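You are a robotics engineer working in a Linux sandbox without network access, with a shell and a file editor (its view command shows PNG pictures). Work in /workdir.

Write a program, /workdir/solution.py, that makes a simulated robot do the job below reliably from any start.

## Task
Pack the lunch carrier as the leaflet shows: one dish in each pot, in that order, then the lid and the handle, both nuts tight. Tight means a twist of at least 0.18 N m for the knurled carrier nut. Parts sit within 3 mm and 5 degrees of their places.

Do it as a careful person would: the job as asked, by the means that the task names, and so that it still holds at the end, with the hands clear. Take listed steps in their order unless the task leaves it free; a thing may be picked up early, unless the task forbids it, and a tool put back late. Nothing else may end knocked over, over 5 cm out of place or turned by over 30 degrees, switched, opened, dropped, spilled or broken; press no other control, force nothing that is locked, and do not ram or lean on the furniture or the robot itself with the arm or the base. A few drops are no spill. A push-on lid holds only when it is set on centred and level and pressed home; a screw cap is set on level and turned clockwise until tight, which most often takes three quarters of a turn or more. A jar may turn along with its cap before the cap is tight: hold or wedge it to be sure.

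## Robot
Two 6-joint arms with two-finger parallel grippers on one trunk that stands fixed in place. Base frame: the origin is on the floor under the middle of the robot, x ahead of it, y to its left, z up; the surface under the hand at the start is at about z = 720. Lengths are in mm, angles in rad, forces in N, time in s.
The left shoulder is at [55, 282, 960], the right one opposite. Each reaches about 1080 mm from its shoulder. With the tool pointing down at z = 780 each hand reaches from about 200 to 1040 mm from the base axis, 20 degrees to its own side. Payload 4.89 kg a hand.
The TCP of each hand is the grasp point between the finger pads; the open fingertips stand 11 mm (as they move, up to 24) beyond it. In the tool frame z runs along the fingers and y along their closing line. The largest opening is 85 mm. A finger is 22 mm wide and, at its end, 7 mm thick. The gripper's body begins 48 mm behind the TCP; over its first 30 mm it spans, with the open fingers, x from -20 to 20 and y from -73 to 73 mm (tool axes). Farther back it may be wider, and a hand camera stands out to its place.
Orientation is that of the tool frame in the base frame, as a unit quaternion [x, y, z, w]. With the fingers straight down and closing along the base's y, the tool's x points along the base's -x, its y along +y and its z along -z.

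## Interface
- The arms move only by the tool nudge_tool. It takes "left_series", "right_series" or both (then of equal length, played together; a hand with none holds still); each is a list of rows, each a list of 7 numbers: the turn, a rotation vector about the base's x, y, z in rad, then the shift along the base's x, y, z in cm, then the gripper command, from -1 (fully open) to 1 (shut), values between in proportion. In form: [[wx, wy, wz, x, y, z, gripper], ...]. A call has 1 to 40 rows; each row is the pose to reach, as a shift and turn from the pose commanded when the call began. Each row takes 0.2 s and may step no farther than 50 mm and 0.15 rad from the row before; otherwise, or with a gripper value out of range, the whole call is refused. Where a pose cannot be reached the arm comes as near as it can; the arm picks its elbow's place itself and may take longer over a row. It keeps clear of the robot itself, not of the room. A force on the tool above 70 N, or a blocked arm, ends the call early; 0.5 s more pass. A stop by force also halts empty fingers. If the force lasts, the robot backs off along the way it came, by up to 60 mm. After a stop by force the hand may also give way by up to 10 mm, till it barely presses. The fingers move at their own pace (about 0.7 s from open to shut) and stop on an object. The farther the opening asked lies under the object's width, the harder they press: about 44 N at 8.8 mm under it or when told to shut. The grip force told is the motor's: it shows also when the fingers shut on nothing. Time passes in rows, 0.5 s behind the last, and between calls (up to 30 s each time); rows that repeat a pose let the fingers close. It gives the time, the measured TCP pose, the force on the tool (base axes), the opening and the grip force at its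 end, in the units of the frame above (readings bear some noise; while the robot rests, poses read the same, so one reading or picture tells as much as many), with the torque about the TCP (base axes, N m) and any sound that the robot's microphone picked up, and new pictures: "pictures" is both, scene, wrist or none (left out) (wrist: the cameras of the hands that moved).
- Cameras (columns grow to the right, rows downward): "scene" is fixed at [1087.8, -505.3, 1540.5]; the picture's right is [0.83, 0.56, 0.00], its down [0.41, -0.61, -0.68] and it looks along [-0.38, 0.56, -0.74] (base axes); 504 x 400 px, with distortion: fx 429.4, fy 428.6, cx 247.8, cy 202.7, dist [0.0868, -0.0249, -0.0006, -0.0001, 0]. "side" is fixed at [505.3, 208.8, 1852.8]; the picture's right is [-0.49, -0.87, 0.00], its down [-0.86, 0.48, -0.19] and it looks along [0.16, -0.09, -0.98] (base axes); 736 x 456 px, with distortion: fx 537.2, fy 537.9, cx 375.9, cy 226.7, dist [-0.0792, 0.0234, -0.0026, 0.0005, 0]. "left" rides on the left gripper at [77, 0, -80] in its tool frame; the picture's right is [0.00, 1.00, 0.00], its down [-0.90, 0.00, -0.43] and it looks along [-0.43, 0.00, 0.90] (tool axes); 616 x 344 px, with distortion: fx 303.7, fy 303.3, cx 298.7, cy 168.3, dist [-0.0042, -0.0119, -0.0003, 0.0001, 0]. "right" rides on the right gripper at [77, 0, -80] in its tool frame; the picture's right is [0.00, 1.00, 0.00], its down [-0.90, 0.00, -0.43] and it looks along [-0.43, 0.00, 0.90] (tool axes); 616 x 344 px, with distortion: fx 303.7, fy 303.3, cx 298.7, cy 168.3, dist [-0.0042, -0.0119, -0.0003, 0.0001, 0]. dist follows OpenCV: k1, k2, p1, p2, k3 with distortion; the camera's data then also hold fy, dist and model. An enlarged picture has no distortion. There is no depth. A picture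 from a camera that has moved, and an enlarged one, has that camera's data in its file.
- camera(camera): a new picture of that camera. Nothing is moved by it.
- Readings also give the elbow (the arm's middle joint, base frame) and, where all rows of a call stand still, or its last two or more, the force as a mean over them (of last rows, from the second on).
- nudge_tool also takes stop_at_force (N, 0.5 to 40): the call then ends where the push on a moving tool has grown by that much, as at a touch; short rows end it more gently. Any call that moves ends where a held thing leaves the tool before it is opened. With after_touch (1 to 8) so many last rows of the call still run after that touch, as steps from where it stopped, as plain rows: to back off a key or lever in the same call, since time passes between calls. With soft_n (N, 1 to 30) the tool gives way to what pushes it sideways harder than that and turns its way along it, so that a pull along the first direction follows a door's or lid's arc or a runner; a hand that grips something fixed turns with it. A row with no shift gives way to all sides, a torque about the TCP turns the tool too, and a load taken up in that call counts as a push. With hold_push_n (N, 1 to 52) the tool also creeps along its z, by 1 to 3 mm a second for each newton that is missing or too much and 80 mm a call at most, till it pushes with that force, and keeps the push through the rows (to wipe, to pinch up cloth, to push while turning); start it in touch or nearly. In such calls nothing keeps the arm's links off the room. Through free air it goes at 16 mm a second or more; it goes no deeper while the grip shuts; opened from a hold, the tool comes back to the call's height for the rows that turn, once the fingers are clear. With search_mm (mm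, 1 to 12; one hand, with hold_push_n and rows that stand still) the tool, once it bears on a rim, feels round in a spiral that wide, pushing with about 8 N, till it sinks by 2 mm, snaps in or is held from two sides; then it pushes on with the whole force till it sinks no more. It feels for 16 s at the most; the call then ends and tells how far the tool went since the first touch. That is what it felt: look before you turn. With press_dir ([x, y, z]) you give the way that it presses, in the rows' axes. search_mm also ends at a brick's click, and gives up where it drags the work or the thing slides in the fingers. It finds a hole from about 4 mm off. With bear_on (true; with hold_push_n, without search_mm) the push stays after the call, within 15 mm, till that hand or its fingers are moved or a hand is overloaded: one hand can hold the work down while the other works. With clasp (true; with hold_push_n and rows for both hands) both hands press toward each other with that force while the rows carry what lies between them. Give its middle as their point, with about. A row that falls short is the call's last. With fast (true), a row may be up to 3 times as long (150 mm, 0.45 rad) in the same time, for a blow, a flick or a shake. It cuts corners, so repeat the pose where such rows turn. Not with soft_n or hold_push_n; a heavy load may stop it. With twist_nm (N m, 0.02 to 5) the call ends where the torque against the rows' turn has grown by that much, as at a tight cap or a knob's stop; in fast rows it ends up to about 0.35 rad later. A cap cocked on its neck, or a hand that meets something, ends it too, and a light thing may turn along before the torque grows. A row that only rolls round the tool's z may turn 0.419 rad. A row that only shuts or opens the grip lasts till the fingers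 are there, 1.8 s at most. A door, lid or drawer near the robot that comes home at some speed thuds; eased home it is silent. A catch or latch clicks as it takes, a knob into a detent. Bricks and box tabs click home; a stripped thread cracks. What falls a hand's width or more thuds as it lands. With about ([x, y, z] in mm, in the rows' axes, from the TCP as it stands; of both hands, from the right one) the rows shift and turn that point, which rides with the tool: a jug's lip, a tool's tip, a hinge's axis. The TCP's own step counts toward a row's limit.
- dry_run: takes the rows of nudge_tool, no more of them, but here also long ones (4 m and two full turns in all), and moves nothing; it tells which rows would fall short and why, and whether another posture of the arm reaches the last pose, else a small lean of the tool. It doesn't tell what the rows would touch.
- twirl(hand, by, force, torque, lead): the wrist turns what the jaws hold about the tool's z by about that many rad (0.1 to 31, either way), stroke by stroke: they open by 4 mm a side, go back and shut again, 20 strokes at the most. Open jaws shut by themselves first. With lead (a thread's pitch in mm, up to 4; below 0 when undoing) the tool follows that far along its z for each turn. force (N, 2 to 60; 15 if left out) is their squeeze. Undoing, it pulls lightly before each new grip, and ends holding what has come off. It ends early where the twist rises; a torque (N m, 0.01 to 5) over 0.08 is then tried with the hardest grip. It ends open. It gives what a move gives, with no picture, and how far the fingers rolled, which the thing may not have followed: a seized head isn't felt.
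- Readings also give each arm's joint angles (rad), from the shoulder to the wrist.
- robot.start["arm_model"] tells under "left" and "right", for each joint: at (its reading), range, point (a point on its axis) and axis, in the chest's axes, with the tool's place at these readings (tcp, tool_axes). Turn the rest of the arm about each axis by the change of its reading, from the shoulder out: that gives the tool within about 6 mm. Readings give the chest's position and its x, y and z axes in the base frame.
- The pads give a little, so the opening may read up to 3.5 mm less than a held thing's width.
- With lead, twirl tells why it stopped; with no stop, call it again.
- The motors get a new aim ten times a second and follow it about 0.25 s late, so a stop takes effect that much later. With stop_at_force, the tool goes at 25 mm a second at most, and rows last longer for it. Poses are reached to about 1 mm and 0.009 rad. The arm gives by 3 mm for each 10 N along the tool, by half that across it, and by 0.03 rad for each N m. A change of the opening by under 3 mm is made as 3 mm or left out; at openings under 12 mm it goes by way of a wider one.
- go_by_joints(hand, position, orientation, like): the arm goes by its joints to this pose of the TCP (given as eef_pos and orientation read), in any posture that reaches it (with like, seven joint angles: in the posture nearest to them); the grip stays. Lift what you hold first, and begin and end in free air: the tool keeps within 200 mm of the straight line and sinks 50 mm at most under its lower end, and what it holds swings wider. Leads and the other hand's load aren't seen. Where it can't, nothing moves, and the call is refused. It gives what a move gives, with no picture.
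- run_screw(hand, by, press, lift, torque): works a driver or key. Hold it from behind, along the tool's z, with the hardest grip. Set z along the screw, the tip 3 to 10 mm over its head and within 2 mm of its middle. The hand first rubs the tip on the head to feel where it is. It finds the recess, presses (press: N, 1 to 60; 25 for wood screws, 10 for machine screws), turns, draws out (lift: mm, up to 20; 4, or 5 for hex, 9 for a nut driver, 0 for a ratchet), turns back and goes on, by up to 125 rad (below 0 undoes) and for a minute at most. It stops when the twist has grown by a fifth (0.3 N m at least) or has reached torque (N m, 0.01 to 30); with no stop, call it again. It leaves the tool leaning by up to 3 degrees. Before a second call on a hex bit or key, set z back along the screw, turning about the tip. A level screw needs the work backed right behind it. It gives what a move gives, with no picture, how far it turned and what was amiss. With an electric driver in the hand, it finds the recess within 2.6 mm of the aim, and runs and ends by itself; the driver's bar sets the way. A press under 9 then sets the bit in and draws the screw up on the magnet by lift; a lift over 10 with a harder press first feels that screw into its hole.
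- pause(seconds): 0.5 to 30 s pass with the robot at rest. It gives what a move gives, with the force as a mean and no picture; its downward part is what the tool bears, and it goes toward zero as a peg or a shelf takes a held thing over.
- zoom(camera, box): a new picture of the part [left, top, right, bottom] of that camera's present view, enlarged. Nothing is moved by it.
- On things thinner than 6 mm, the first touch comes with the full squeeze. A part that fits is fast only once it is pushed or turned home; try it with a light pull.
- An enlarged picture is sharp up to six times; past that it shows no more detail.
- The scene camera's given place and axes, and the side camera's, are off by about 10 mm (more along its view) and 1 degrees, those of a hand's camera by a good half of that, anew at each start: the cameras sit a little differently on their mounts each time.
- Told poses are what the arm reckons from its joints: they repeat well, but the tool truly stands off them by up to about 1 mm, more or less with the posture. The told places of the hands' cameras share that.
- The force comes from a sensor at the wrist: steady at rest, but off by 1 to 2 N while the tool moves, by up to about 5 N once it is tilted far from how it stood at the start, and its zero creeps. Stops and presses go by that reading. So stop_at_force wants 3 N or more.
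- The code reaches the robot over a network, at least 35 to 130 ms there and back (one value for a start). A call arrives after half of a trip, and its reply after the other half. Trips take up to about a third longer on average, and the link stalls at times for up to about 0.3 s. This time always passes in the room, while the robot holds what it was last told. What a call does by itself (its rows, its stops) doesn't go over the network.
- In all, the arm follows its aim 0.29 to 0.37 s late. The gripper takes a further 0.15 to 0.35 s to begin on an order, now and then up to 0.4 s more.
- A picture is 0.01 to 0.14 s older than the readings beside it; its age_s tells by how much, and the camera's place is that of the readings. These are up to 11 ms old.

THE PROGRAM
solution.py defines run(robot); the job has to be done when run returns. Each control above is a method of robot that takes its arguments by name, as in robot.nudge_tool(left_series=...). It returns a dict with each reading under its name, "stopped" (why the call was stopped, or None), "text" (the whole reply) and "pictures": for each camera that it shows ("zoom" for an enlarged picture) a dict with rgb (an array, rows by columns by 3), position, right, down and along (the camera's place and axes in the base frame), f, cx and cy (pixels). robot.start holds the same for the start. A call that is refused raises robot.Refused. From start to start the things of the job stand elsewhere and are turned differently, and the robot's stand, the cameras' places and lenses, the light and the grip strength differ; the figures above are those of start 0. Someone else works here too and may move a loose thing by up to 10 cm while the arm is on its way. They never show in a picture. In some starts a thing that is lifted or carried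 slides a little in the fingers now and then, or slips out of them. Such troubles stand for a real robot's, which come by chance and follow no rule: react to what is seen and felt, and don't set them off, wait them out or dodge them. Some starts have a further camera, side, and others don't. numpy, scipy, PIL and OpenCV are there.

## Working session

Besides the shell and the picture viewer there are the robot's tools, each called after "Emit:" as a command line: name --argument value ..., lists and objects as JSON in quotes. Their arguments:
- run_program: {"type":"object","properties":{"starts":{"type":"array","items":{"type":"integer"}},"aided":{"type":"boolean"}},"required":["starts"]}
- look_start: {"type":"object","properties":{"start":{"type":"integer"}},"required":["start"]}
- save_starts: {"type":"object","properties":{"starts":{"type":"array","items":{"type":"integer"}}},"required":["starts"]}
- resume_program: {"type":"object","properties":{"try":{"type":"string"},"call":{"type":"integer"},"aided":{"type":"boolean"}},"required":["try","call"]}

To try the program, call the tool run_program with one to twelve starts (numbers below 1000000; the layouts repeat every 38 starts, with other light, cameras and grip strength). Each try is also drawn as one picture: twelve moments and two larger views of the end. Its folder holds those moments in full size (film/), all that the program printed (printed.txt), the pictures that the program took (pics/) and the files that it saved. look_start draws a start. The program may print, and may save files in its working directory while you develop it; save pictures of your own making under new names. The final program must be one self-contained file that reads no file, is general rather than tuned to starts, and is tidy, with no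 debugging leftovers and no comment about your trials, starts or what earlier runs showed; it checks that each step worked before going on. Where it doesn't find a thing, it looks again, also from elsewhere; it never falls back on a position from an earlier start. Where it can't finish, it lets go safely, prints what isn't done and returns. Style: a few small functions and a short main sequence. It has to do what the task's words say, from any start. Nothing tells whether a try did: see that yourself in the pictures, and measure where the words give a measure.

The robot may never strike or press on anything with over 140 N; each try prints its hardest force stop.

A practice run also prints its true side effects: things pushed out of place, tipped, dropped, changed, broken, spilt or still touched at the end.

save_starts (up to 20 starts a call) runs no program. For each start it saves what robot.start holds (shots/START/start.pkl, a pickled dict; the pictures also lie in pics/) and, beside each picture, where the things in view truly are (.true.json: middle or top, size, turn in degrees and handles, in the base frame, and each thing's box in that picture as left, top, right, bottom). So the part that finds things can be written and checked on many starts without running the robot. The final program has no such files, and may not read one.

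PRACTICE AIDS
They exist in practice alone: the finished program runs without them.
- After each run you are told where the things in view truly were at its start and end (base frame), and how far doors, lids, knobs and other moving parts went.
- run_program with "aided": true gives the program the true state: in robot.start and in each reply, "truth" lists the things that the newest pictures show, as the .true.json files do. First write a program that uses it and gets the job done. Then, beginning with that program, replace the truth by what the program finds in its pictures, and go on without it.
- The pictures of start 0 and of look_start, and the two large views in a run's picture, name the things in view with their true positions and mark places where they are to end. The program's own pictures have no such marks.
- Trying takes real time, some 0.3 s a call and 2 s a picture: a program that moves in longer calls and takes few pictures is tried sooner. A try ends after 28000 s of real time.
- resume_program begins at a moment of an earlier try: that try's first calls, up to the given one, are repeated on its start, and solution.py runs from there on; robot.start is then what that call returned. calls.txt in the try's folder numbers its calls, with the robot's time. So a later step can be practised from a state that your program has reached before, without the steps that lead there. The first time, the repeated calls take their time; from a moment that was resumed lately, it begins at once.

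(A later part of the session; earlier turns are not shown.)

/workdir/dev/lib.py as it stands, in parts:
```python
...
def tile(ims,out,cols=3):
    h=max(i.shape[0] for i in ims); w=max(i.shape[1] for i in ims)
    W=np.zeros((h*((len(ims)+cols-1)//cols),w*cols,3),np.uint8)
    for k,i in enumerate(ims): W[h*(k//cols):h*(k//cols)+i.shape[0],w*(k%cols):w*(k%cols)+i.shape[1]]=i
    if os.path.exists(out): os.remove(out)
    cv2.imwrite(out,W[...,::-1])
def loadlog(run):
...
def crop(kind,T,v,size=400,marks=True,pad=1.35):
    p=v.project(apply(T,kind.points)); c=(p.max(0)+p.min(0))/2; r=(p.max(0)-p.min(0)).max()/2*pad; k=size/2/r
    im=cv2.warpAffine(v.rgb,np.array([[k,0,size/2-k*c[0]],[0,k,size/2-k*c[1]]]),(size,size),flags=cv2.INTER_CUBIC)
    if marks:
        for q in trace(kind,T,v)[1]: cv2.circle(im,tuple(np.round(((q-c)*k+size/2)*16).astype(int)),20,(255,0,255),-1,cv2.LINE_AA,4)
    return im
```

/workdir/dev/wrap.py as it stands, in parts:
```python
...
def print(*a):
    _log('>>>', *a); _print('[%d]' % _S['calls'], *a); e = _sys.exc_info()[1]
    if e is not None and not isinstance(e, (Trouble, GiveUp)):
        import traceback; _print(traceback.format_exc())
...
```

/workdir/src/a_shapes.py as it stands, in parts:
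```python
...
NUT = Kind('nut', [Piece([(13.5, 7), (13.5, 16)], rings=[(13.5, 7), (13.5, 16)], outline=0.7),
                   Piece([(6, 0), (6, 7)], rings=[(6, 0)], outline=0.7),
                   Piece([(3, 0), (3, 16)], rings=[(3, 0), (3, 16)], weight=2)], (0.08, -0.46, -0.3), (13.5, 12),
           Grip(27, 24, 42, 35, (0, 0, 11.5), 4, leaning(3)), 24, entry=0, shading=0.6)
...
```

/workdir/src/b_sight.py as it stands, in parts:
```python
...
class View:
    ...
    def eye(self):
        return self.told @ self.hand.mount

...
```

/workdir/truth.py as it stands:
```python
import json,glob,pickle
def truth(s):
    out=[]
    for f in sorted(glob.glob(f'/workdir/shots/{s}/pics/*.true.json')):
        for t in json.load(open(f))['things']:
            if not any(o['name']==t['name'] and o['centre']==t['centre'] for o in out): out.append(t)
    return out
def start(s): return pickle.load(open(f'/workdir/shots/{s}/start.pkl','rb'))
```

```bash
cd /workdir/runs; for d in 054_* 047_* 045_*; do [ $d = 054_start304 ] && continue; grep "tighten" $d/log.txt | sed "s/^\[[^]]*\] tighten /${d#*start} /; s/strokes //; s/ 0\./ ./g; s/-0\./-./g" | cut -c1-150; done
```

```text
316 left 39 .05 .03 .04 .03 .04 .05 .03 .07 .09 .06 .09 .09 .07 .11 .10 .10 .10 .10 .12 .17 .14 .14 .08 .11 .11 False
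316 right 40 .06 .14 .06 .14 .10 .06 .12 .15 .10 .07 .15 .07 .08 .11 .19 .07 .17 .07 .16 .07 .16 .13 .28 .42 .41 True
316 left 40.0 .13 .09 .09 .07 .08 .09 .07 .07 .09 .11 .06 .11 .05 .07 -.08 -.02 .04 .07 .06 .14 .08 .05 .08 .14 .07 False
316 left 41.0 .15 .16 .16 .18 .41 .30 .34 .26 True
317 left 39 -.04 .00 .02 .03 -.01 .06 .11 .04 .08 .04 .06 .09 .08 .06 .08 .10 .09 .06 .10 .04 .12 .11 .05 .11 .04 False
317 right 39 .04 .07 .05 .09 .06 .06 .08 .05 .09 .07 .08 .07 .09 .07 .08 .07 .05 .05 .03 .05 .09 .12 .03 .10 -.01 False
317 left 40.0 .10 .08 .10 .13 .12 .12 .12 .09 .14 .12 .13 .10 .13 .14 .16 .13 .09 .19 .10 .10 .16 .08 .01 .09 .15 False
317 right 40.0 .08 .09 .09 .11 .10 .09 .08 .14 .13 .10 .12 .10 .06 .12 .06 .09 .07 .13 .11 .11 .12 .13 .11 .19 .20 False
317 left 41.0 .19 .13 .19 .14 .17 .14 .13 .15 .17 .16 .17 .16 .19 .18 .18 .18 .19 .22 .15 .33 .29 .30 .28 True
317 right 41.0 .15 .16 .14 .18 .18 .15 .21 .17 .15 .17 .16 .22 .18 .23 .33 .32 .30 .34 True
319 right 38 .07 .10 .08 .07 .09 .07 .12 .10 .04 .03 .15 .09 .06 .04 .12 .11 .07 .13 .09 .14 .08 .11 .12 .12 .15 False
319 left 39 .11 .10 .06 .08 .15 .11 .12 .12 .15 .16 .10 .17 .02 .04 .11 .10 .16 .12 .09 .08 .11 .08 .10 .19 .17 False
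319 right 39.0 .14 .16 .14 .14 .16 .16 .11 .16 .20 .14 .22 .17 .21 .23 .15 .16 .19 .14 .19 .28 .26 .23 .18 .16 .11 False
319 left 40.0 .18 .19 .18 .15 .18 .21 .28 .25 .26 .20 .14 .29 .24 .28 .29 .27 .27 True
319 right 40.0 .19 .26 .30 .25 .21 .17 .23 .25 .39 .31 .31 True
321 right 38 .03 .07 .08 .10 .09 .06 .08 .06 .05 .08 .09 .09 .09 .09 .11 .09 .08 .12 .08 .10 .11 .14 .10 .09 .13 False
321 left 39 .09 .12 .08 .12 .08 .06 .07 .10 .06 .04 -.03 .04 .04 .07 .08 .08 .03 .10 .10 .01 .13 .11 .14 .13 .13 False
321 right 39.0 .13 .13 .06 .10 .04 .04 .15 .12 .12 .15 .14 .12 .12 .12 .13 .17 .11 .12 .14 .11 .15 .19 .16 .13 .18 False
321 left 40.0 .13 .12 .13 .15 .12 .14 .14 .13 .13 .17 .14 .15 .13 .15 .14 .13 .12 .15 .14 .14 .16 .21 .10 .13 .15 False
321 right 40.0 .11 .16 .13 .16 .05 .15 .20 .16 .17 .16 .17 .17 .18 .14 .28 .36 .33 .31 True
321 left 41.0 .13 .18 .38 .36 .29 .32 True
323 right 38 -.01 .01 .09 .06 .09 .11 .10 .10 .08 .09 .04 .06 .08 .09 .04 .05 .10 .08 .08 .11 .08 .06 .07 .06 .05 False
323 left 39 .07 .13 .07 .06 .06 .08 .03 .10 .10 .04 .09 .08 .08 .10 .11 .11 .10 .11 .10 .11 .10 .08 .20 .13 .15 False
323 right 39.0 .08 .11 .11 .14 .14 .10 .12 .09 .12 .14 .13 .09 .09 .10 .10 .10 .07 .02 .00 .09 .13 .12 .15 .11 .15 False
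323 left 40.0  False
323 left 1 .09 .15 .10 .14 .08 .09 .14 .12 .11 .13 .14 .12 .09 .14 .12 .15 .16 .13 .16 .15 .18 .17 .18 .18 .20 False
323 right 1 .14 .14 .13 .06 .08 .10 .09 .13 .11 .12 .18 .13 .13 .15 .14 .15 .22 .13 .15 .44 .44 True
323 left 2.0 .22 .19 .17 .14 .14 .17 .28 .18 .26 .26 .22 .24 .34 .41 .41 True
325 left 39 .00 .03 .06 .06 .05 .08 .06 .08 .09 .08 .09 .10 .11 .11 .08 .07 .07 .12 .12 .10 .07 .11 .13 .12 .09 False
325 right 40 .04 .05 .05 .07 .07 .02 .02 .04 .08 .07 .10 .07 .11 .07 .09 .07 .11 .11 .12 .09 .05 .08 .13 .11 -.02 False
325 left 40.0 .08 -.03 .08 .10 .13 .08 .14 .10 .11 .09 .09 .11 .13 .15 .12 .09 .09 .14 .18 .15 .16 .12 .11 .11 .11 False
325 right 41.0 .15 .15 .12 .13 .14 .18 .15 .15 .13 .32 .36 .26 .26 True
325 left 41.0 .14 .21 .14 .17 .20 .21 .15 .18 .22 .13 .12 .22 .13 .17 .18 .18 .16 .13 .20 .18 .20 .16 .41 .34 .25 False
325 left 42.0 .18 .09 .08 .07 -.15 .01 .15 .24 .37 .40 .30 True
330 left 39 .07 .09 .04 .10 .03 .01 .05 -.01 .07 .08 .11 .12 .07 .11 .07 .12 .09 .11 .16 .04 .06 .10 .02 .11 .10 False
330 right 39 .06 -.02 -.02 .05 .05 .09 .09 .12 .08 .06 .07 .04 .02 .09 .13 .14 .07 .13 .14 .08 .00 .06 .15 .15 .12 False
330 left 40.0 .08 .03 .06 .10 .06 -.05 .06 .04 .10 .09 .09 .07 .06 .09 .09 .09 .11 .09 .14 .10 .09 .12 .14 .08 .12 False
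330 right 40.0 .08 .06 .07 .14 .13 .11 .11 .10 .04 .13 .14 .09 .11 .10 .10 .13 .11 .10 -.03 -.02 .04 .10 .15 .05 .02 False
330 left 41.0 .13 .15 .17 .15 .15 .18 .17 .18 .22 .10 .17 .12 .42 .32 .37 .24 .25 .15 .14 .12 .06 -.04 .09 .13 .28 False
330 right 41.0 .07 .13 .18 .17 .19 .13 .12 .11 .20 .19 .16 .14 .12 .13 .14 .21 .06 .18 .45 .33 .40 .25 True
330 left 42.0 .31 .30 .24 .28 .20 .11 .10 .04 -.05 .09 .20 .35 .37 .34 .30 True
338 left 39 .07 .06 .04 .00 .07 .05 .08 .07 .09 .08 .11 .08 .08 .09 .08 .05 .04 .06 .05 .04 -.01 .04 .07 .06 .12 False
338 right 39 .04 .04 .10 .06 .07 -.01 .05 -.03 .01 .08 .08 .08 .14 .04 .11 .07 .07 .10 .10 .10 .10 .06 .14 .13 .08 False
338 left 40.0 .08 .10 .07 .12 .11 .09 .13 .16 .10 .10 .12 .09 .19 .07 .17 .09 .07 .14 .15 .15 .10 .10 .13 .11 .18 False
338 right 40.0 .10 .12 .11 .15 .17 .10 .12 .11 .13 .12 .14 .18 .20 .15 .17 .15 .16 .11 .17 .11 .14 .11 .13 .17 .11 False
338 left 41.0 .15 .15 .14 .13 .17 .17 .20 .17 .17 .19 .17 .15 .19 .42 .37 .34 .29 True
338 right 41.0 .21 .21 .19 .17 .18 .17 .14 .15 .20 .24 .37 .32 .22 .18 .25 .13 .12 .03 -.04 -.02 .06 .19 .30 .48 .41 True
341 right 39 .04 -.01 .04 .06 .08 .07 .07 .02 .09 .06 .09 .09 .09 .09 .10 .05 .10 .10 .08 .09 .09 .06 .08 .11 .13 False
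341 left 40 .15 .13 .12 .13 .12 .14 .16 .16 .11 .14 .19 .12 .10 .15 .13 .16 .12 .12 .10 .09 .14 .13 .16 .14 .15 False
341 right 40.0 .09 .10 .10 .08 .11 .09 .14 .10 .09 .11 .09 .15 .12 .14 .07 .13 .14 .18 .14 .14 .17 .19 .18 .18 .13 False
341 left 41.0 .18 .19 .19 .19 .18 .19 .19 .17 .19 .20 .21 .21 .21 .19 .41 .33 .25 .24 .22 .18 .09 .11 .01 .04 .02 False
341 right 41.0 .14 .15 .20 .19 .19 .24 .36 .31 .20 .18 .18 .13 .04 .10 -.02 -.02 .13 .24 .43 .33 .41 True
341 left 42.0 .32 .46 .34 .30 True
276 left 39 .09 .07 .05 .08 .03 .07 .08 .09 .08 .08 .07 .06 .07 .07 .06 .06 .07 .06 .08 .07 .07 .05 .06 .06 .07 False
276 right 39 .08 .06 .06 .08 .06 .09 .07 .06 .06 .09 .07 .07 .11 .08 .09 .10 .09 .11 .09 .09 .07 .10 .12 .10 .10 False
276 left 40.0 .15 .16 .10 .13 .12 .18 .14 .13 .21 .19 .13 .10 .16 .15 .16 .10 .15 .17 .15 .18 .13 .16 .18 .14 .12 False
276 right 40.0 .07 .10 .09 .08 .11 .12 .09 .13 .15 .17 .17 .11 .09 .12 .12 .07 .17 .15 .20 .19 .11 .17 .09 .17 .13 False
276 left 41.0 .13 .19 .17 .11 .46 .39 True
276 right 41.0 .16 .20 .14 .16 .18 .39 .27 .30 .20 .21 .16 .12 .04 -.04 -.09 .01 .22 .39 .42 True
278 left 39 .07 .10 .08 .08 .10 .11 .10 .10 .13 .12 .10 .10 .11 .11 .11 .13 .10 .11 .11 .11 .12 .03 .12 .11 .12 False
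278 right 39 .06 .06 .04 .03 .04 .02 .09 .09 .09 .06 .08 .08 .09 .04 .08 .09 .08 .09 .11 .05 .12 .10 .03 .10 .14 False
278 left 40.0 .12 .11 .12 .11 .13 .13 .13 .14 .09 .15 .17 .15 .12 .12 .13 .11 .09 .12 .14 .12 .13 .11 .15 .14 .12 False
278 right 40.0 .09 .11 .11 .10 .08 .12 .11 .11 .13 .11 .12 .10 .13 .13 .19 .14 .19 .11 .16 .03 .18 .09 .11 .11 .12 False
278 left 41.0 .15 .20 .13 .18 .17 .18 .18 .22 .20 .19 .36 .40 .40 True
278 right 41.0 .42 .38 .32 .23 .16 .17 .07 .08 .03 .12 .22 .39 .47 True
280 right 39 .08 .11 .08 .09 .14 .11 .07 .12 .09 .12 .11 .14 .12 .09 .11 .14 .13 .16 .11 .15 .10 .14 .05 .10 .11 False
280 left 40 .13 .10 .14 .09 .11 .13 .14 .11 .12 .09 .08 .13 .12 .08 .08 .05 .11 .10 .09 .14 .13 .05 .09 .08 .09 False
280 right 40.0 .13 .13 .09 .09 .17 .14 .08 .06 .11 .11 .12 .10 .09 .07 .00 .03 -.15 -.06 .05 .16 .12 .16 .11 .13 .13 False
280 left 41.0 .15 .02 -.03 -.03 .09 .10 .13 .18 .11 .13 .10 .15 .19 .17 .15 .18 .20 .12 .13 .16 .15 .19 .32 .45 .42 True
280 right 41.0 .17 .22 .51 .36 .33 .19 .24 .12 .14 .04 -.02 -.07 .01 .27 .37 .45 .43 True
288 left 39 .04 .06 .10 .11 .08 .06 .09 .07 .09 .09 .04 .08 .09 .04 .13 .07 .08 .10 .12 .13 .10 .09 .11 .07 .12 False
288 right 39 .02 .06 .07 .10 .10 .02 .03 .04 .09 .09 .08 .11 .00 .09 .15 .04 .07 .14 .12 .10 .10 .02 .05 .06 .08 False
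288 left 40.0 .13 .15 .13 .13 .14 .12 .13 .12 .17 .13 .13 .13 .12 .14 .12 .15 .13 .14 .16 .13 .14 .14 .14 .13 .13 False
288 right 40.0 .12 .13 .15 .13 .13 .13 .12 .14 .11 .13 .12 .14 .13 .17 .15 .08 .11 .12 .16 .15 .17 .15 .17 .14 .12 False
288 left 41.0 .14 .17 .17 .17 .22 .14 .14 .40 .33 .25 .22 .18 .19 .14 .01 .04 -.05 .09 .23 .33 .48 .34 .26 True
288 right 41.0 .20 .15 .20 .16 .14 .17 .24 .36 .28 .23 .17 .00 .12 .08 -.05 -.01 -.03 .10 .22 .32 .35 .36 .33 True
289 left 38 .04 .05 .05 .03 .00 .03 .00 .06 .08 .05 .07 .06 .09 .08 .08 .06 .07 .05 .07 .08 .08 .09 .08 .04 .08 False
289 right 39 .06 .06 .07 .06 .06 .03 .03 .08 .13 .06 .04 .07 .06 .10 .08 .09 .08 .08 .09 .09 .14 .09 .14 .13 .06 False
289 left 39.0 .09 .10 .13 .11 .11 .12 .14 .13 .10 .15 .15 .11 .15 .17 .14 .17 .16 .11 .15 .18 .12 .17 .13 .16 .13 False
289 right 40.0 -.02 .00 .10 .08 .11 .13 .13 .15 .14 .14 .17 .16 .12 .15 .16 .14 .17 .26 .23 .15 .21 .23 .20 .20 .13 False
289 left 40.0 .21 .23 .16 .19 .16 .20 .19 .21 .23 .24 .25 .24 .24 True
289 right 41.0 .21 .26 .31 .29 .33 True
290 right 38 .01 .02 .07 .04 -.01 .04 .06 .06 .07 .07 .08 .04 .06 .05 .06 .09 .06 .08 .05 .05 .08 .05 .05 .07 .03 False
290 left 39 .03 .05 .06 .05 .03 .09 .06 .07 .09 .05 .06 .03 .06 .05 .08 .04 .07 .07 .13 .07 .02 .04 .11 .10 .02 False
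290 right 39.0 .06 .07 .07 .10 .11 .12 .10 .16 .13 .07 .12 .07 .11 .12 .12 .14 .07 .10 .15 .05 .11 .16 .17 .06 .16 False
290 left 40.0 .06 .10 .10 .06 .15 .11 .14 .13 .06 .05 .10 .08 .45 .37 .39 .30 True
290 right 40.0 .21 .14 .17 .16 .15 .14 .12 .20 .15 .13 .20 .17 .11 .14 .27 .33 .31 .29 True
292 left 39 .08 .06 .09 .10 .08 .10 .11 .11 .08 .08 .11 .09 .09 .09 .12 .12 .09 .09 .09 .12 .10 .11 .11 .12 .11 False
292 right 39 .04 .06 .06 .06 .04 .07 .06 .00 .08 .10 .06 .04 .06 .03 .08 .06 .04 .09 .02 .06 .06 .11 .06 .13 .06 False
292 left 40.0 .13 .16 .15 .15 .15 .11 .12 .13 .15 .12 .14 .13 .14 .16 .13 .15 .15 .11 .16 .12 .13 .16 .35 .28 .29 False
292 right 40.0 .10 .13 .13 .13 .14 .14 .13 .15 .13 .12 .12 .14 .19 .14 .20 .20 .15 .22 .15 .17 .12 .15 .18 .13 .21 False
292 left 41.0 .22 .13 .10 .08 .00 -.07 .07 .17 .28 .29 .29 .29 True
292 right 41.0 .18 .17 .26 .23 .19 .13 .18 .11 -.01 .07 .01 .01 .07 .20 .39 .29 .29 .27 True
293 left 38 .04 .02 .07 .08 .07 .07 .07 .06 .08 .05 .06 .07 .13 .09 .08 .09 .14 .10 .06 .09 .08 .05 .10 .10 .10 False
293 right 39 .05 .07 -.02 .11 .03 .09 .06 .04 .07 .06 .11 .06 .06 .05 .13 .06 .12 .10 .08 .11 .10 .12 .15 .06 .11 False
293 left 39.0 .08 .06 .08 .10 .05 .11 .11 .13 .11 .08 .08 .07 .15 .12 .14 .16 .07 .14 .12 .09 .14 .13 .10 .17 .12 False
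293 right 40.0 .18 .16 .13 .16 .05 .15 .03 .11 .18 .16 .14 .20 .09 .37 .47 .44 True
293 left 40.0 .17 .15 .13 .16 .15 .17 .19 .44 .37 .32 .32 True
294 left 39 .03 .04 .11 .09 .10 .09 .07 .09 .09 .10 .09 .12 .10 .09 .08 .11 .13 .11 .10 .09 .11 .11 .11 .12 .10 False
294 right 39 .07 .08 .06 .09 .00 .13 .09 .08 .14 .08 .10 .13 .13 .04 .01 .13 .07 .10 .08 .12 .11 .03 .06 .01 .09 False
294 left 40.0 .09 .10 .12 .15 .14 .13 .15 .11 .16 .14 .18 .06 .12 .18 .14 .10 .14 .12 .16 .12 .14 .13 .13 .15 .14 False
294 right 40.0 .06 .08 .01 .00 .06 .05 .10 .10 .11 .13 .09 .10 .10 .12 .11 .11 .11 .13 .08 .09 .12 .11 .15 .10 .19 False
294 left 41.0 .19 .17 .11 .20 .17 .18 .13 .12 .15 .46 .37 .29 .26 True
294 right 41.0 .17 .20 .18 .18 .32 .32 .35 .29 True
295 left 38 .07 .08 .07 .07 .08 .09 .08 .09 .09 .07 .09 .08 .11 .09 .12 .10 .09 .10 .12 .10 .10 .09 .09 .10 .09 False
295 right 38 .05 .05 .07 .06 .03 .06 .08 .07 .05 .06 .08 .08 .06 .06 .07 .06 .08 .06 .10 .05 .04 .03 .03 .06 .10 False
295 left 39.0 .12 .12 .09 .10 .12 .11 .10 .11 .11 .11 .11 .13 .11 .11 .12 .12 .12 .12 .12 .13 .11 .16 .11 .12 .13 False
295 right 39.0 .06 .09 .11 .10 .09 .12 .12 .14 .12 .09 .15 .08 .14 .11 .14 .05 .07 .12 .13 .10 .12 .13 .12 .13 .19 False
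295 left 40.0 .05 .12 .12 .13 .18 .10 .15 .14 .15 .14 .14 .14 .38 .35 .29 .30 True
295 right 40.0 .10 .13 .17 .13 .15 .15 .15 .13 .21 .10 .21 .13 .16 .17 .11 .15 .17 .05 .17 .15 .18 .17 .17 .15 .13 False
295 right 41.0 .31 .29 .23 .20 .09 .05 .10 .00 -.04 .09 .32 .34 .50 .37 True
300 left 39 .09 .08 .09 .11 .05 .09 .11 .10 .09 .11 .07 .11 .11 .14 .15 .16 .09 .13 .13 .14 .13 .16 .14 .15 .14 False
300 right 40 .15 .14 .17 .10 .10 .11 .13 .12 .14 .11 .11 .11 .11 .17 .12 .11 .16 .05 .17 .13 .13 .16 .18 .15 .12 False
300 left 40.0 .11 .14 .09 .11 .02 .08 .09 .08 .07 .18 .07 .08 .08 .07 .14 .08 .12 .19 .12 .09 .16 .10 .07 .22 .10 False
300 right 41.0 .16 .12 .17 .11 .15 .22 .15 .24 .27 .22 .19 .18 .12 .13 .02 -.06 -.02 .11 .18 .37 .38 .35 .28 True
300 left 41.0 .17 .21 .23 .26 .16 .17 .21 .24 .23 .21 .18 .34 .36 .28 .26 True
237 left 38 .09 .04 .03 .05 .10 .07 .04 .06 .09 .09 .04 .09 .07 .04 .08 .01 .07 .07 .06 .08 .08 .07 .11 .09 .05 False
237 right 39 .00 .08 .13 .05 .05 .08 .08 .11 .08 .06 .09 .07 .10 .06 .08 .08 .08 .08 .11 .07 .08 .06 .13 .05 .10 False
237 left 39.0 .11 .11 .16 .18 .13 .16 .11 .13 .13 .06 .13 .13 .11 .11 .14 .14 .10 .10 .16 .14 .18 .11 .13 .11 .14 False
237 right 40.0 .11 .10 .14 .14 .13 .16 .14 .13 .14 .13 .11 .10 .10 .13 .16 .14 .20 .19 .09 .11 .17 .17 .15 .21 .12 False
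237 left 40.0 .12 .18 .13 .18 .13 .14 .15 .13 .20 .21 .19 .17 .18 .12 .18 .18 .16 .17 .18 .46 .48 True
237 right 41.0 .16 .12 .18 .12 .18 .42 .38 .33 .26 True
239 left 39 .13 .10 .12 .10 .10 .12 .09 .11 .08 .15 .11 .08 .09 .09 .08 -.01 .09 .04 .12 .08 .11 .13 .14 .09 .11 False
239 right 39 .04 .05 .07 .05 .08 .06 .07 .09 .08 .06 .11 .05 .11 .08 .12 .06 .09 .04 .06 .06 .08 .07 .06 .13 .05 False
239 left 40.0 .13 .07 .14 .06 .09 .10 .09 -.02 .11 .19 .09 .09 .09 .15 .17 .15 .07 .11 .09 .11 .20 .13 .16 .11 .17 False
239 right 40.0 .15 .12 .16 .05 .13 .12 .13 .17 .14 .11 .13 .15 .11 .13 .12 .10 .16 .15 .11 .21 .19 .13 .17 .21 .20 False
239 left 41.0 .22 .15 .18 .23 .16 .18 .14 .22 .16 .21 .20 .13 .40 .37 .34 .28 True
239 right 41.0 .15 .13 .12 .33 .29 .36 .27 True
242 left 39 .07 .04 .08 .06 .06 .07 .08 .06 .07 .10 .09 .09 .08 .10 .08 .10 .09 .09 .11 .09 .10 .12 .10 .10 .13 False
242 right 39 .09 .02 .07 .06 .10 .11 .04 .12 -.01 .00 .03 .12 .02 .15 .11 -.01 .02 .13 -.06 .09 .11 -.01 .11 .17 .03 False
242 left 40.0 .13 .03 .08 .08 .07 .12 .15 .11 .08 .16 .15 .09 .13 .13 .14 .13 .14 .09 .12 .16 .12 .15 .05 .09 .12 False
242 right 40.0 .13 .12 .08 .11 .12 .15 .05 .13 .16 .06 .14 .12 .11 .17 .14 .15 .14 .09 .14 .09 .15 .11 .19 .19 .10 False
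242 left 41.0 .09 .15 .16 .19 .19 .19 .47 .45 True
242 right 41.0 .22 .15 .13 .16 .37 .36 .36 .36 True
248 right 38 .07 .07 .06 .06 .08 .08 .08 .10 .09 .09 .11 .13 .11 .10 .13 .09 .13 .10 .11 .06 .11 .14 .14 .10 .07 False
248 left 39 .08 .07 .06 .07 .08 .09 .15 .12 .09 .09 .12 .07 .10 .08 .12 .09 .08 .09 .07 .09 .06 .05 .02 .13 .15 False
248 right 39.0 .09 .13 .14 .07 .03 .17 .17 .16 .14 .12 .06 .16 .08 .09 .19 .10 .12 .17 .14 .14 .18 .13 .12 .14 .14 False
248 left 40.0 .10 .09 .02 .01 .02 .09 .12 .08 .09 .11 .09 .06 .08 .15 .17 .08 .14 .10 .08 .15 .14 .13 .14 .15 .15 False
248 right 40.0 .21 .18 .16 .20 .23 .19 .19 .25 .27 .15 .39 .42 True
248 left 41.0 .11 .14 .18 .15 .18 .21 .13 .14 .13 .40 .33 .23 .28 .09 .08 .10 .01 -.04 -.03 -.02 .16 .40 .34 .30 .27 True
256 left 39 .04 .09 .05 .07 .06 .05 .07 .08 .08 .09 .06 .11 .10 .07 .11 .08 .07 .06 .08 .07 .10 .12 .07 .12 .09 False
256 right 39 .00 .02 .07 .09 .06 .09 .08 .10 .13 .05 .10 .09 .11 .07 .07 .09 .06 .05 .08 .09 .11 .07 .09 .13 .13 False
256 left 40.0 .12 .13 .08 .10 .09 .13 .11 .02 .16 .16 .11 .11 .16 .13 .11 .08 .10 .10 .14 .12 .11 .13 .11 .13 .11 False
256 right 40.0 .11 .16 .13 .14 .13 .10 .17 .17 .19 .17 .18 .13 .16 .16 .18 .11 .20 .06 .21 .20 .22 .11 .13 .24 .11 False
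256 left 41.0 .14 .15 .18 .15 .09 .14 .15 .19 .16 .35 .32 .35 .27 True
256 right 41.0 .17 .20 .19 .23 .23 .36 .27 .35 .22 .14 .08 .06 -.06 -.08 .01 .17 .27 .39 .31 .28 True
257 right 38 .07 .03 .10 .09 .05 .05 .07 .11 .10 .04 .10 .13 .09 .11 .11 .07 .09 .14 .06 .07 .09 .12 .13 .12 .08 False
257 left 39 -.02 .04 .02 .00 .02 .08 .04 .04 .02 .09 .02 .06 .13 .08 .08 .09 .08 .09 .07 .10 .10 .12 .08 .10 .10 False
257 right 39.0 .10 .11 .11 .11 .13 .08 .10 .10 .10 .09 .09 .10 .13 .11 -.01 .06 .11 .13 .10 .13 .14 .05 .09 .09 .14 False
257 left 40.0 .10 .09 .14 .08 .12 .08 .15 .09 .08 .13 .12 .12 .13 .16 .16 .15 .15 .12 .12 .11 .18 .10 .18 .18 .14 False
257 right 40.0 .15 .16 .13 .10 .11 .15 .14 .16 .21 .14 .15 .19 .23 .06 .24 .15 .23 .22 .12 .16 .28 .21 .20 .15 .14 False
257 left 41.0 .14 .17 .15 .16 .21 .14 .21 .17 .13 .17 .16 .20 .36 .41 .35 .18 .25 .04 .16 .05 -.05 -.03 .01 .13 .29 False
257 right 41.0 -.01 .06 .14 .36 .45 .40 True
257 left 42.0 .43 .32 .28 .26 True
258 right 39 .05 .06 .08 .08 .08 -.01 .08 .09 .10 .09 .10 .09 .09 .08 .08 .07 .13 .10 .13 .07 .15 .14 .10 .10 .11 False
258 left 40 .16 .15 .16 .07 .10 .08 .11 .14 .06 .09 .06 .04 .04 -.08 .02 .08 .07 .15 .11 .14 .19 .09 .09 .07 .08 False
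258 right 40.0 .13 .12 .09 .13 .13 .11 .19 .12 .16 .11 .08 .16 .15 .13 .14 .10 .12 .17 .19 .16 .15 .07 .18 .18 .20 False
258 left 41.0 .23 .20 .19 .17 .18 .20 .15 .15 .22 .18 .17 .15 .20 .16 .19 .43 .36 .32 .29 True
258 right 41.0 .16 .19 .13 .22 .21 .23 .36 .29 .27 .21 .19 .15 .11 .06 -.01 -.04 .14 .29 .43 .44 True
264 right 38 .05 .05 .06 .06 .05 .05 .05 .05 .05 .06 .08 .08 .06 .11 .09 .09 .07 .08 .10 .06 .09 .07 .08 .07 .10 False
264 left 39 .15 .14 .14 .12 .15 .18 .12 .11 .11 .18 .12 .15 .14 .13 .16 .16 .20 .26 .21 .19 .16 .24 .14 .19 .23 False
264 right 39.0 .08 .14 .12 .18 .16 .11 .17 .16 .14 .13 .14 .23 .18 .18 .14 .23 .21 .10 .17 .23 .21 .24 .20 .21 .36 False
264 left 40.0 .17 .14 .15 .20 .19 .15 .19 .16 .23 .24 .22 .19 .23 .23 .18 .21 .22 .18 .17 .39 .39 True
264 right 40.0 .43 .34 .35 .30 True
```

```bash
cd /workdir/runs; grep -n "PACK handle" -A32 054_start333/log.txt | cut -c1-220; echo; grep -n "FASTEN" -A70 054_start306/log.txt | cut -c1-230
```

```text
126:[ 493   762 p139] PACK handle
127-[ 493   762 p139] PLAN handle 1 ('left', array([-0.  , -0.  ,  1.57]), array([-0.  , -0.  ,  1.57])) 0.2s
128-[ 498   771 p141]  see lid left match 0.85 [756.   -7.1 871.5] yaw -90.2 tilt 0.0 0.1s
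129-[ 498   771 p141]    carrier 0.81 [755.9  -7.2 729.9] yaw 89.8 tilt 0.0
130-[ 502   776 p143]  see handle left match 0.88 [620.4  -7.1 729.1] yaw 90.0 tilt 0.0 0.2s
131-[ 506   783 p144]  see handle left match 0.86 [620.3  -6.9 729.7] yaw 89.8 tilt 0.6 0.2s
132-[ 511   792 p144]    stop left stopped in row 5 (left hand): the held thing left the tool;  [620.1, -6.3, 985.4] [0.4, 0.4, -0.3] 0.0 ['heard: thud']
133-[ 511   792 p144] >>> Trying again: the handle slipped out of the fingers.
134-[ 517   802 p146]  see lid right match 0.89 [755.9  -6.6 872.5] yaw -90.3 tilt 0.0 0.1s
135-[ 517   802 p146]    carrier 0.82 [755.9  -6.7 730.8] yaw 89.7 tilt 0.0
136-[ 521   807 p148]  see handle right match 0.42 [647.9  -8.1 722.7] yaw 89.1 tilt 0.0 13.0s
137-[ 525   824 p150]  see handle right match 0.38 [646.1 -10.8 732.8] yaw -84.9 tilt 2.9 13.2s
138-[ 529   841 p152]  see handle right match 0.38 [800.  -11.6 839.9] yaw -5.2 tilt 0.0 12.5s
139-[ 545   872 p159]  see handle right match 0.81 [636.8  -9.4 742.3] yaw 91.3 tilt 94.5 11.5s
140-[ 545   872 p159] >>> Trying again: the handle was not where it had been.
141-[ 549   888 p161]  see lid right match 0.90 [756.1  -6.6 871.9] yaw -90.3 tilt 0.0 0.1s
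142-[ 549   888 p161]    carrier 0.84 [755.9  -6.7 730.2] yaw 89.7 tilt 0.0
143-[ 553   892 p163]  see handle right match 0.81 [637.1  -9.4 742. ] yaw -88.8 tilt 94.3 11.7s
144-[ 553   892 p163] PLAN handle 1 None 0.0s
145-[ 553   892 p163] PLAN handle 12 None 0.0s
146-[ 553   892 p163] PLAN handle 18 None 0.0s
147-[ 553   892 p163] >>> Trying again: no way to grasp the handle.
148-[ 557   908 p165]  see lid right match 0.92 [755.9  -6.8 872.1] yaw -90.3 tilt 0.0 0.1s
149-[ 557   908 p165]    carrier 0.84 [755.8  -6.9 730.4] yaw 89.7 tilt 0.0
150-[ 561   912 p167]  see handle right match 0.81 [637.2  -9.4 741.4] yaw -88.8 tilt 94.3 11.6s
151-[ 561   912 p167] PLAN handle 1 None 0.0s
152-[ 561   912 p167] PLAN handle 12 None 0.0s
153-[ 561   912 p167] PLAN handle 18 None 0.0s
154-[ 561   912 p167] >>> Trying again: no way to grasp the handle.
155-[ 565   928 p169]  see lid right match 0.91 [756.   -6.8 871.9] yaw -90.3 tilt 0.0 0.1s
156-[ 565   928 p169]    carrier 0.84 [756.   -6.9 730.2] yaw 89.6 tilt 0.0
157-[ 569   932 p171]  see handle right match 0.79 [637.   -9.4 741.5] yaw -88.8 tilt 94.4 11.0s
158-[ 569   932 p171] PLAN handle 1 None 0.0s

217:[ 687  1060 p188] FASTEN
218-[ 691  1075 p190]  see handle right match 0.83 [855.9  -7.7 879.6] yaw -89.2 tilt 0.0 12.4s
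219-[ 691  1075 p190]    carrier 0.81 [855.7  -7.3 730.1] yaw -89.5 tilt 0.0
220-[ 691  1075 p190] PACK nut
221-[ 691  1075 p190] PLAN nut 1 ('right', array([-0. , -0.1,  0. ]), array([ 0.1 , -0.02,  1.32])) 1.2s
222-[ 695  1093 p192]  see handle right match 0.81 [855.9  -7.8 879.5] yaw -89.2 tilt 0.0 12.1s
223-[ 695  1093 p192]    carrier 0.81 [855.6  -7.3 730.2] yaw -89.5 tilt 0.0
224-[ 699  1110 p194]  see nut right match 0.98 [ 904.5 -240.8  730.5] yaw 3.8 tilt 0.0 0.1s
225-[ 703  1116 p195]  see nut right match 0.95 [ 904.4 -240.9  730.3] yaw 1.3 tilt 0.0 0.1s
226-[ 708  1125 p195]    stop right stopped in row 6 (right hand): the held thing left the tool; [902.7, -241.0, 982.8] [-0.3, 0.4, -0.2] 23.2 ['heard: thud']
227-[ 708  1125 p195] >>> Trying again: the nut slipped out of the fingers.
228-[ 713  1130 p197]  see handle right match 0.84 [855.9  -7.7 879.5] yaw -89.2 tilt 0.0 13.2s
229-[ 713  1130 p197]    carrier 0.82 [855.7  -7.3 730. ] yaw -89.5 tilt 0.0
230-[ 717  1149 p199]  see nut right match 0.29 [ 893.9 -262.2  722.8] yaw 79.9 tilt 0.0 2.0s
231-[ 721  1154 p201]  see nut right match 0.25 [ 897.5 -247.5  724.5] yaw -2.7 tilt 71.3 2.0s
232-[ 725  1160 p203]  see nut right match 0.90 [858.6 -68.6 859.4] yaw 89.6 tilt 36.7 0.4s
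233-[ 725  1160 p203]    implausible nut
234-[ 741  1180 p210]  see nut right match 0.74 [ 880.2 -196.   728.7] yaw -46.2 tilt 45.2 2.2s
235-[ 741  1180 p210] >>> Trying again: the nut was not where it had been.
236-[ 745  1187 p212]  see handle right match 0.84 [855.9  -7.7 879.5] yaw -89.2 tilt 0.0 12.3s
237-[ 745  1187 p212]    carrier 0.82 [855.8  -7.3 729.9] yaw -89.6 tilt 0.0
238-[ 749  1204 p214]  see nut right match 0.74 [ 881.5 -197.2  727.7] yaw -27.9 tilt 45.4 2.0s
239-[ 749  1204 p214] PLAN nut 1 ('right', array([ 0.16, -0.47,  0.46]), array([ 0.29,  0.08, -1.3 ])) 0.4s
240-[ 753  1211 p216]  see handle right match 0.86 [855.9  -7.9 879.5] yaw -89.2 tilt 0.0 0.2s
241-[ 753  1211 p216]    carrier 0.82 [855.6  -7.5 730. ] yaw -89.5 tilt 0.0
242-[ 757  1216 p218]  see nut right match 0.74 [ 881.6 -197.4  727.4] yaw 20.9 tilt 45.2 1.9s
243-[ 761  1223 p219]  see nut right match 0.72 [ 873.8 -200.1  745.8] yaw 174.4 tilt 176.7 2.3s
244-[ 761  1223 p219] >>> Trying again: the nut has shifted.
245-[ 768  1234 p221]  see handle right match 0.82 [855.9  -7.8 879.6] yaw -89.2 tilt 0.0 12.8s
246-[ 768  1234 p221]    carrier 0.81 [855.6  -7.3 730.2] yaw -89.5 tilt 0.0
247-[ 772  1252 p223]  see nut right match 0.73 [ 881.2 -196.6  728.5] yaw 12.8 tilt 46.5 2.0s
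248-[ 772  1252 p223] PLAN nut 1 ('right', array([ 0.2 , -0.47,  0.48]), array([ 0.3 ,  0.  , -1.56])) 0.4s
249-[ 776  1258 p225]  see handle right match 0.82 [856.1  -7.8 879.5] yaw -89.2 tilt 0.0 11.7s
250-[ 776  1258 p225]    carrier 0.81 [855.8  -7.4 730. ] yaw -89.5 tilt 0.0
251-[ 780  1275 p227]  see nut right match 0.74 [ 881.9 -197.8  726.3] yaw -85.3 tilt 45.0 1.9s
252-[ 784  1282 p228]  see nut right match 0.67 [ 880.4 -202.7  724.9] yaw -143.1 tilt 35.2 2.9s
253-[ 784  1282 p228] >>> Trying again: the nut has shifted.
254-[ 791  1294 p230]  see handle right match 0.82 [855.8  -7.5 879.8] yaw -89.2 tilt 0.0 12.6s
255-[ 791  1294 p230]    carrier 0.80 [855.5  -7.1 730.4] yaw -89.5 tilt 0.0
256-[ 795  1311 p232]  see nut right match 0.76 [ 882.  -197.9  727.6] yaw 10.5 tilt 45.6 2.1s
257-[ 795  1311 p232] PLAN nut 1 ('right', array([ 0.13, -0.32,  0.19]), array([ 0.44, -0.11, -1.82])) 0.5s
258-[ 799  1317 p234]  see handle right match 0.81 [856.   -7.7 879.4] yaw -89.2 tilt 0.0 13.0s
259-[ 799  1317 p234]    carrier 0.81 [855.7  -7.3 729.9] yaw -89.5 tilt 0.0
260-[ 803  1335 p236]  see nut right match 0.72 [ 882.  -198.   726.9] yaw -3.3 tilt 45.1 2.0s
261-[ 807  1342 p237]  see nut right match 0.69 [ 882.2 -198.1  726.6] yaw -75.2 tilt 45.2 1.0s
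262-[ 814  1358 p238]    load ['nut 0.62', 'frame 0.81'] w 26.0 19.8 d [-3.83 -0.91  0.72] [ -9.6  -18.04   0.05] frame d [0.78 0.11] | [855.1 -78.  944.7] yaw -102.9 tilt 20.3 | [856.5  -7.2 729.9] yaw -89.5 tilt 0.0
263-[ 817  1363 p238]    stop right stopped in row 12 (right hand): the force on the tool change [847.9, -91.9, 930.5] [-0.1, 0.1, 3.6] 26.0 []
264-[ 818  1366 p238]    stop right stopped in row 3 (right hand): it sank and bears again, or i [847.8, -95.2, 922.9] [-0.4, 0.5, 3.2] 26.0 ['the right tool went since the first touch: [-0.2, -3.4, -7.2]']
265-[ 818  1366 p238]    release nut [ 72.56  -0.62 161.72] gf 19.7
266-[ 819  1368 p238]    stop right  [847.9, -95.3, 922.9] [0.0, 0.7, 3.4] 34.4 ['heard: thud']
267-[ 826  1379 p240]  see handle right match 0.84 [856.3  -7.7 879.1] yaw -89.1 tilt 0.0 13.0s
268-[ 826  1379 p240]    carrier 0.75 [856.   -7.1 729.7] yaw -89.3 tilt 0.0
269-[ 830  1396 p242]  see nut right match 0.93 [857.4 -68.3 861.6] yaw 84.6 tilt 36.5 0.5s
270-[ 830  1396 p242]    implausible nut
271-[ 834  1400 p244]  see nut right match 0.82 [867.3 -63.5 866.3] yaw -40.8 tilt 94.0 1.8s
272-[ 834  1400 p244]    implausible nut
273-[ 838  1405 p246]  see nut right match 0.89 [858.2 -68.6 860.5] yaw 95.5 tilt 36.5 0.5s
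274-[ 838  1405 p246]    implausible nut
275-[ 854  1425 p253]  see nut right match 0.31 [ 586.2 -327.7  755.7] yaw -68.9 tilt 0.0 2.1s
276-[ 858  1430 p255]  see nut right match 0.42 [ 589.6 -283.3  726.7] yaw 167.4 tilt 45.5 2.0s
277-[ 862  1436 p257]  see nut right match 0.38 [533.2 -94.9 776.1] yaw -94.7 tilt 103.1 2.1s
278-[ 866  1443 p259]  see nut right match 0.40 [ 592.7 -538.7  736.5] yaw 44.1 tilt 16.2 2.1s
279-[ 870  1450 p261]  see nut right match 0.48 [ 558.8 -108.5  750.8] yaw 128.5 tilt 60.9 2.0s
280-[ 886  1472 p268]  see nut right match 0.00 [964.6 -33.4 752.1] yaw 10.8 tilt 0.0 1.2s
281-[ 890  1478 p270]  see nut right match 0.31 [ 512.4 -198.7  757.5] yaw -92.7 tilt 0.0 2.0s
282-[ 894  1483 p272]  see nut right match 0.50 [ 515.7 -352.   734.9] yaw 172.1 tilt 64.0 2.0s
283-[ 898  1489 p274]  see nut right match 0.56 [ 576.6 -325.1  760.2] yaw 91.8 tilt 68.4 1.9s
284-[ 902  1494 p276]  see nut right match 0.49 [501.5 -65.7 740.4] yaw 43.6 tilt 49.2 1.9s
285-[ 918  1517 p283]  see nut right match 0.00 [1012.8   -0.3  684.5] yaw -3.3 tilt 0.0 1.1s
286-[ 922  1522 p285]  see nut right match 0.39 [538.7 -91.3 745. ] yaw 9.2 tilt 0.0 2.0s
287-[ 926  1528 p287]  see nut right match 0.46 [ 588.4 -249.8  737.1] yaw -167.7 tilt 71.2 2.0s
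```

View /workdir/runs/054_start333/film.png

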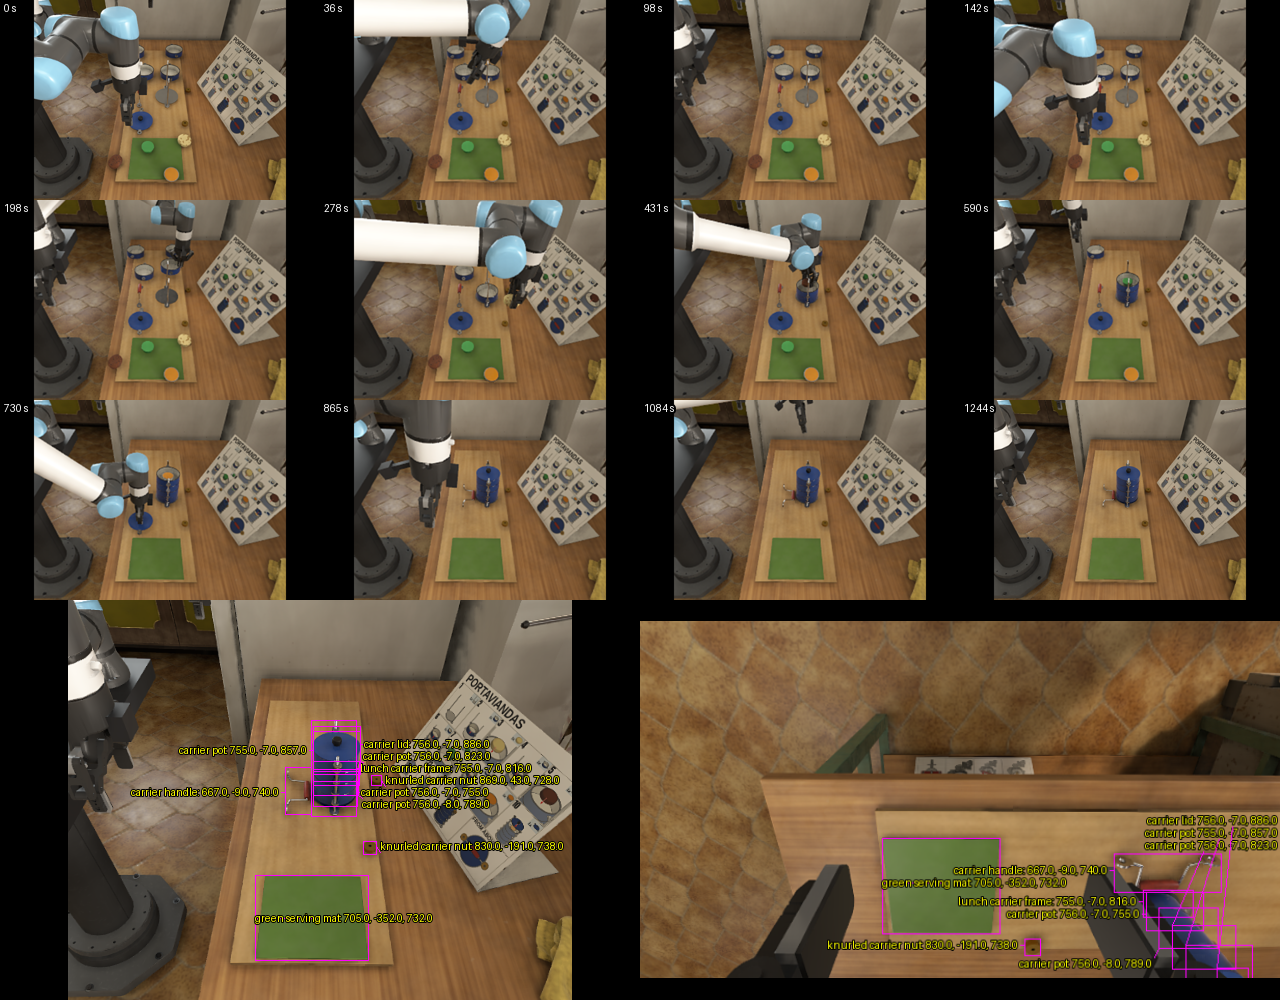

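```bash
cd /workdir; cat > dev/t90.py <<'E'
from lib import *
L=[e for e in loadlog('054_start306') if e['kind']=='nut' and 745<e['n']<815]
ims=[]
for e in L:
    if e['n'] in (749,761,807,814):
        vs=e['get']()
        print(e['n'],e['tag'],e['score'],e['T'][:3,3],e['T'][:3,2],[v.eye[:3,3].round() for v in vs])
        for v in (vs if e['n']!=761 else vs[-1:]): ims.append(crop(NUT,e['T'],v,300,pad=1.8))
tile(ims[:8],'o90.png',4)
E
PYTHONPATH=dev:$PYTHONPATH python dev/t90.py; cat runs/054_start306/printed.txt | tail -5
```

```text
749 rec 0.7407247512470785 [ 881.5  -197.16  727.73] [-0.66 -0.27  0.7 ] [array([ 755., -108., 1059.]), array([ 756., -287., 1060.])]
761 rec 0.7172899811396396 [ 873.83 -200.13  745.8 ] [ 0.06  0.01 -1.  ] [array([ 757., -108., 1060.]), array([ 757., -287., 1060.]), array([ 743., -248.,  848.])]
807 rec 0.6888816952717933 [ 882.2  -198.13  726.61] [-0.69 -0.16  0.7 ] [array([ 757., -108., 1060.]), array([ 757., -287., 1060.]), array([ 757., -229.,  868.])]
814 held_pose 0.6188225179404009 [855.14 -78.05 944.65] [0.24 0.26 0.94] [array([ 865.,  -57., 1078.])]
[741] Trying again: the nut was not where it had been.
[761] Trying again: the nut has shifted.
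[784] Trying again: the nut has shifted.
[936] The job is not done: the nut is not to be found.
[937] END 1549 s
```

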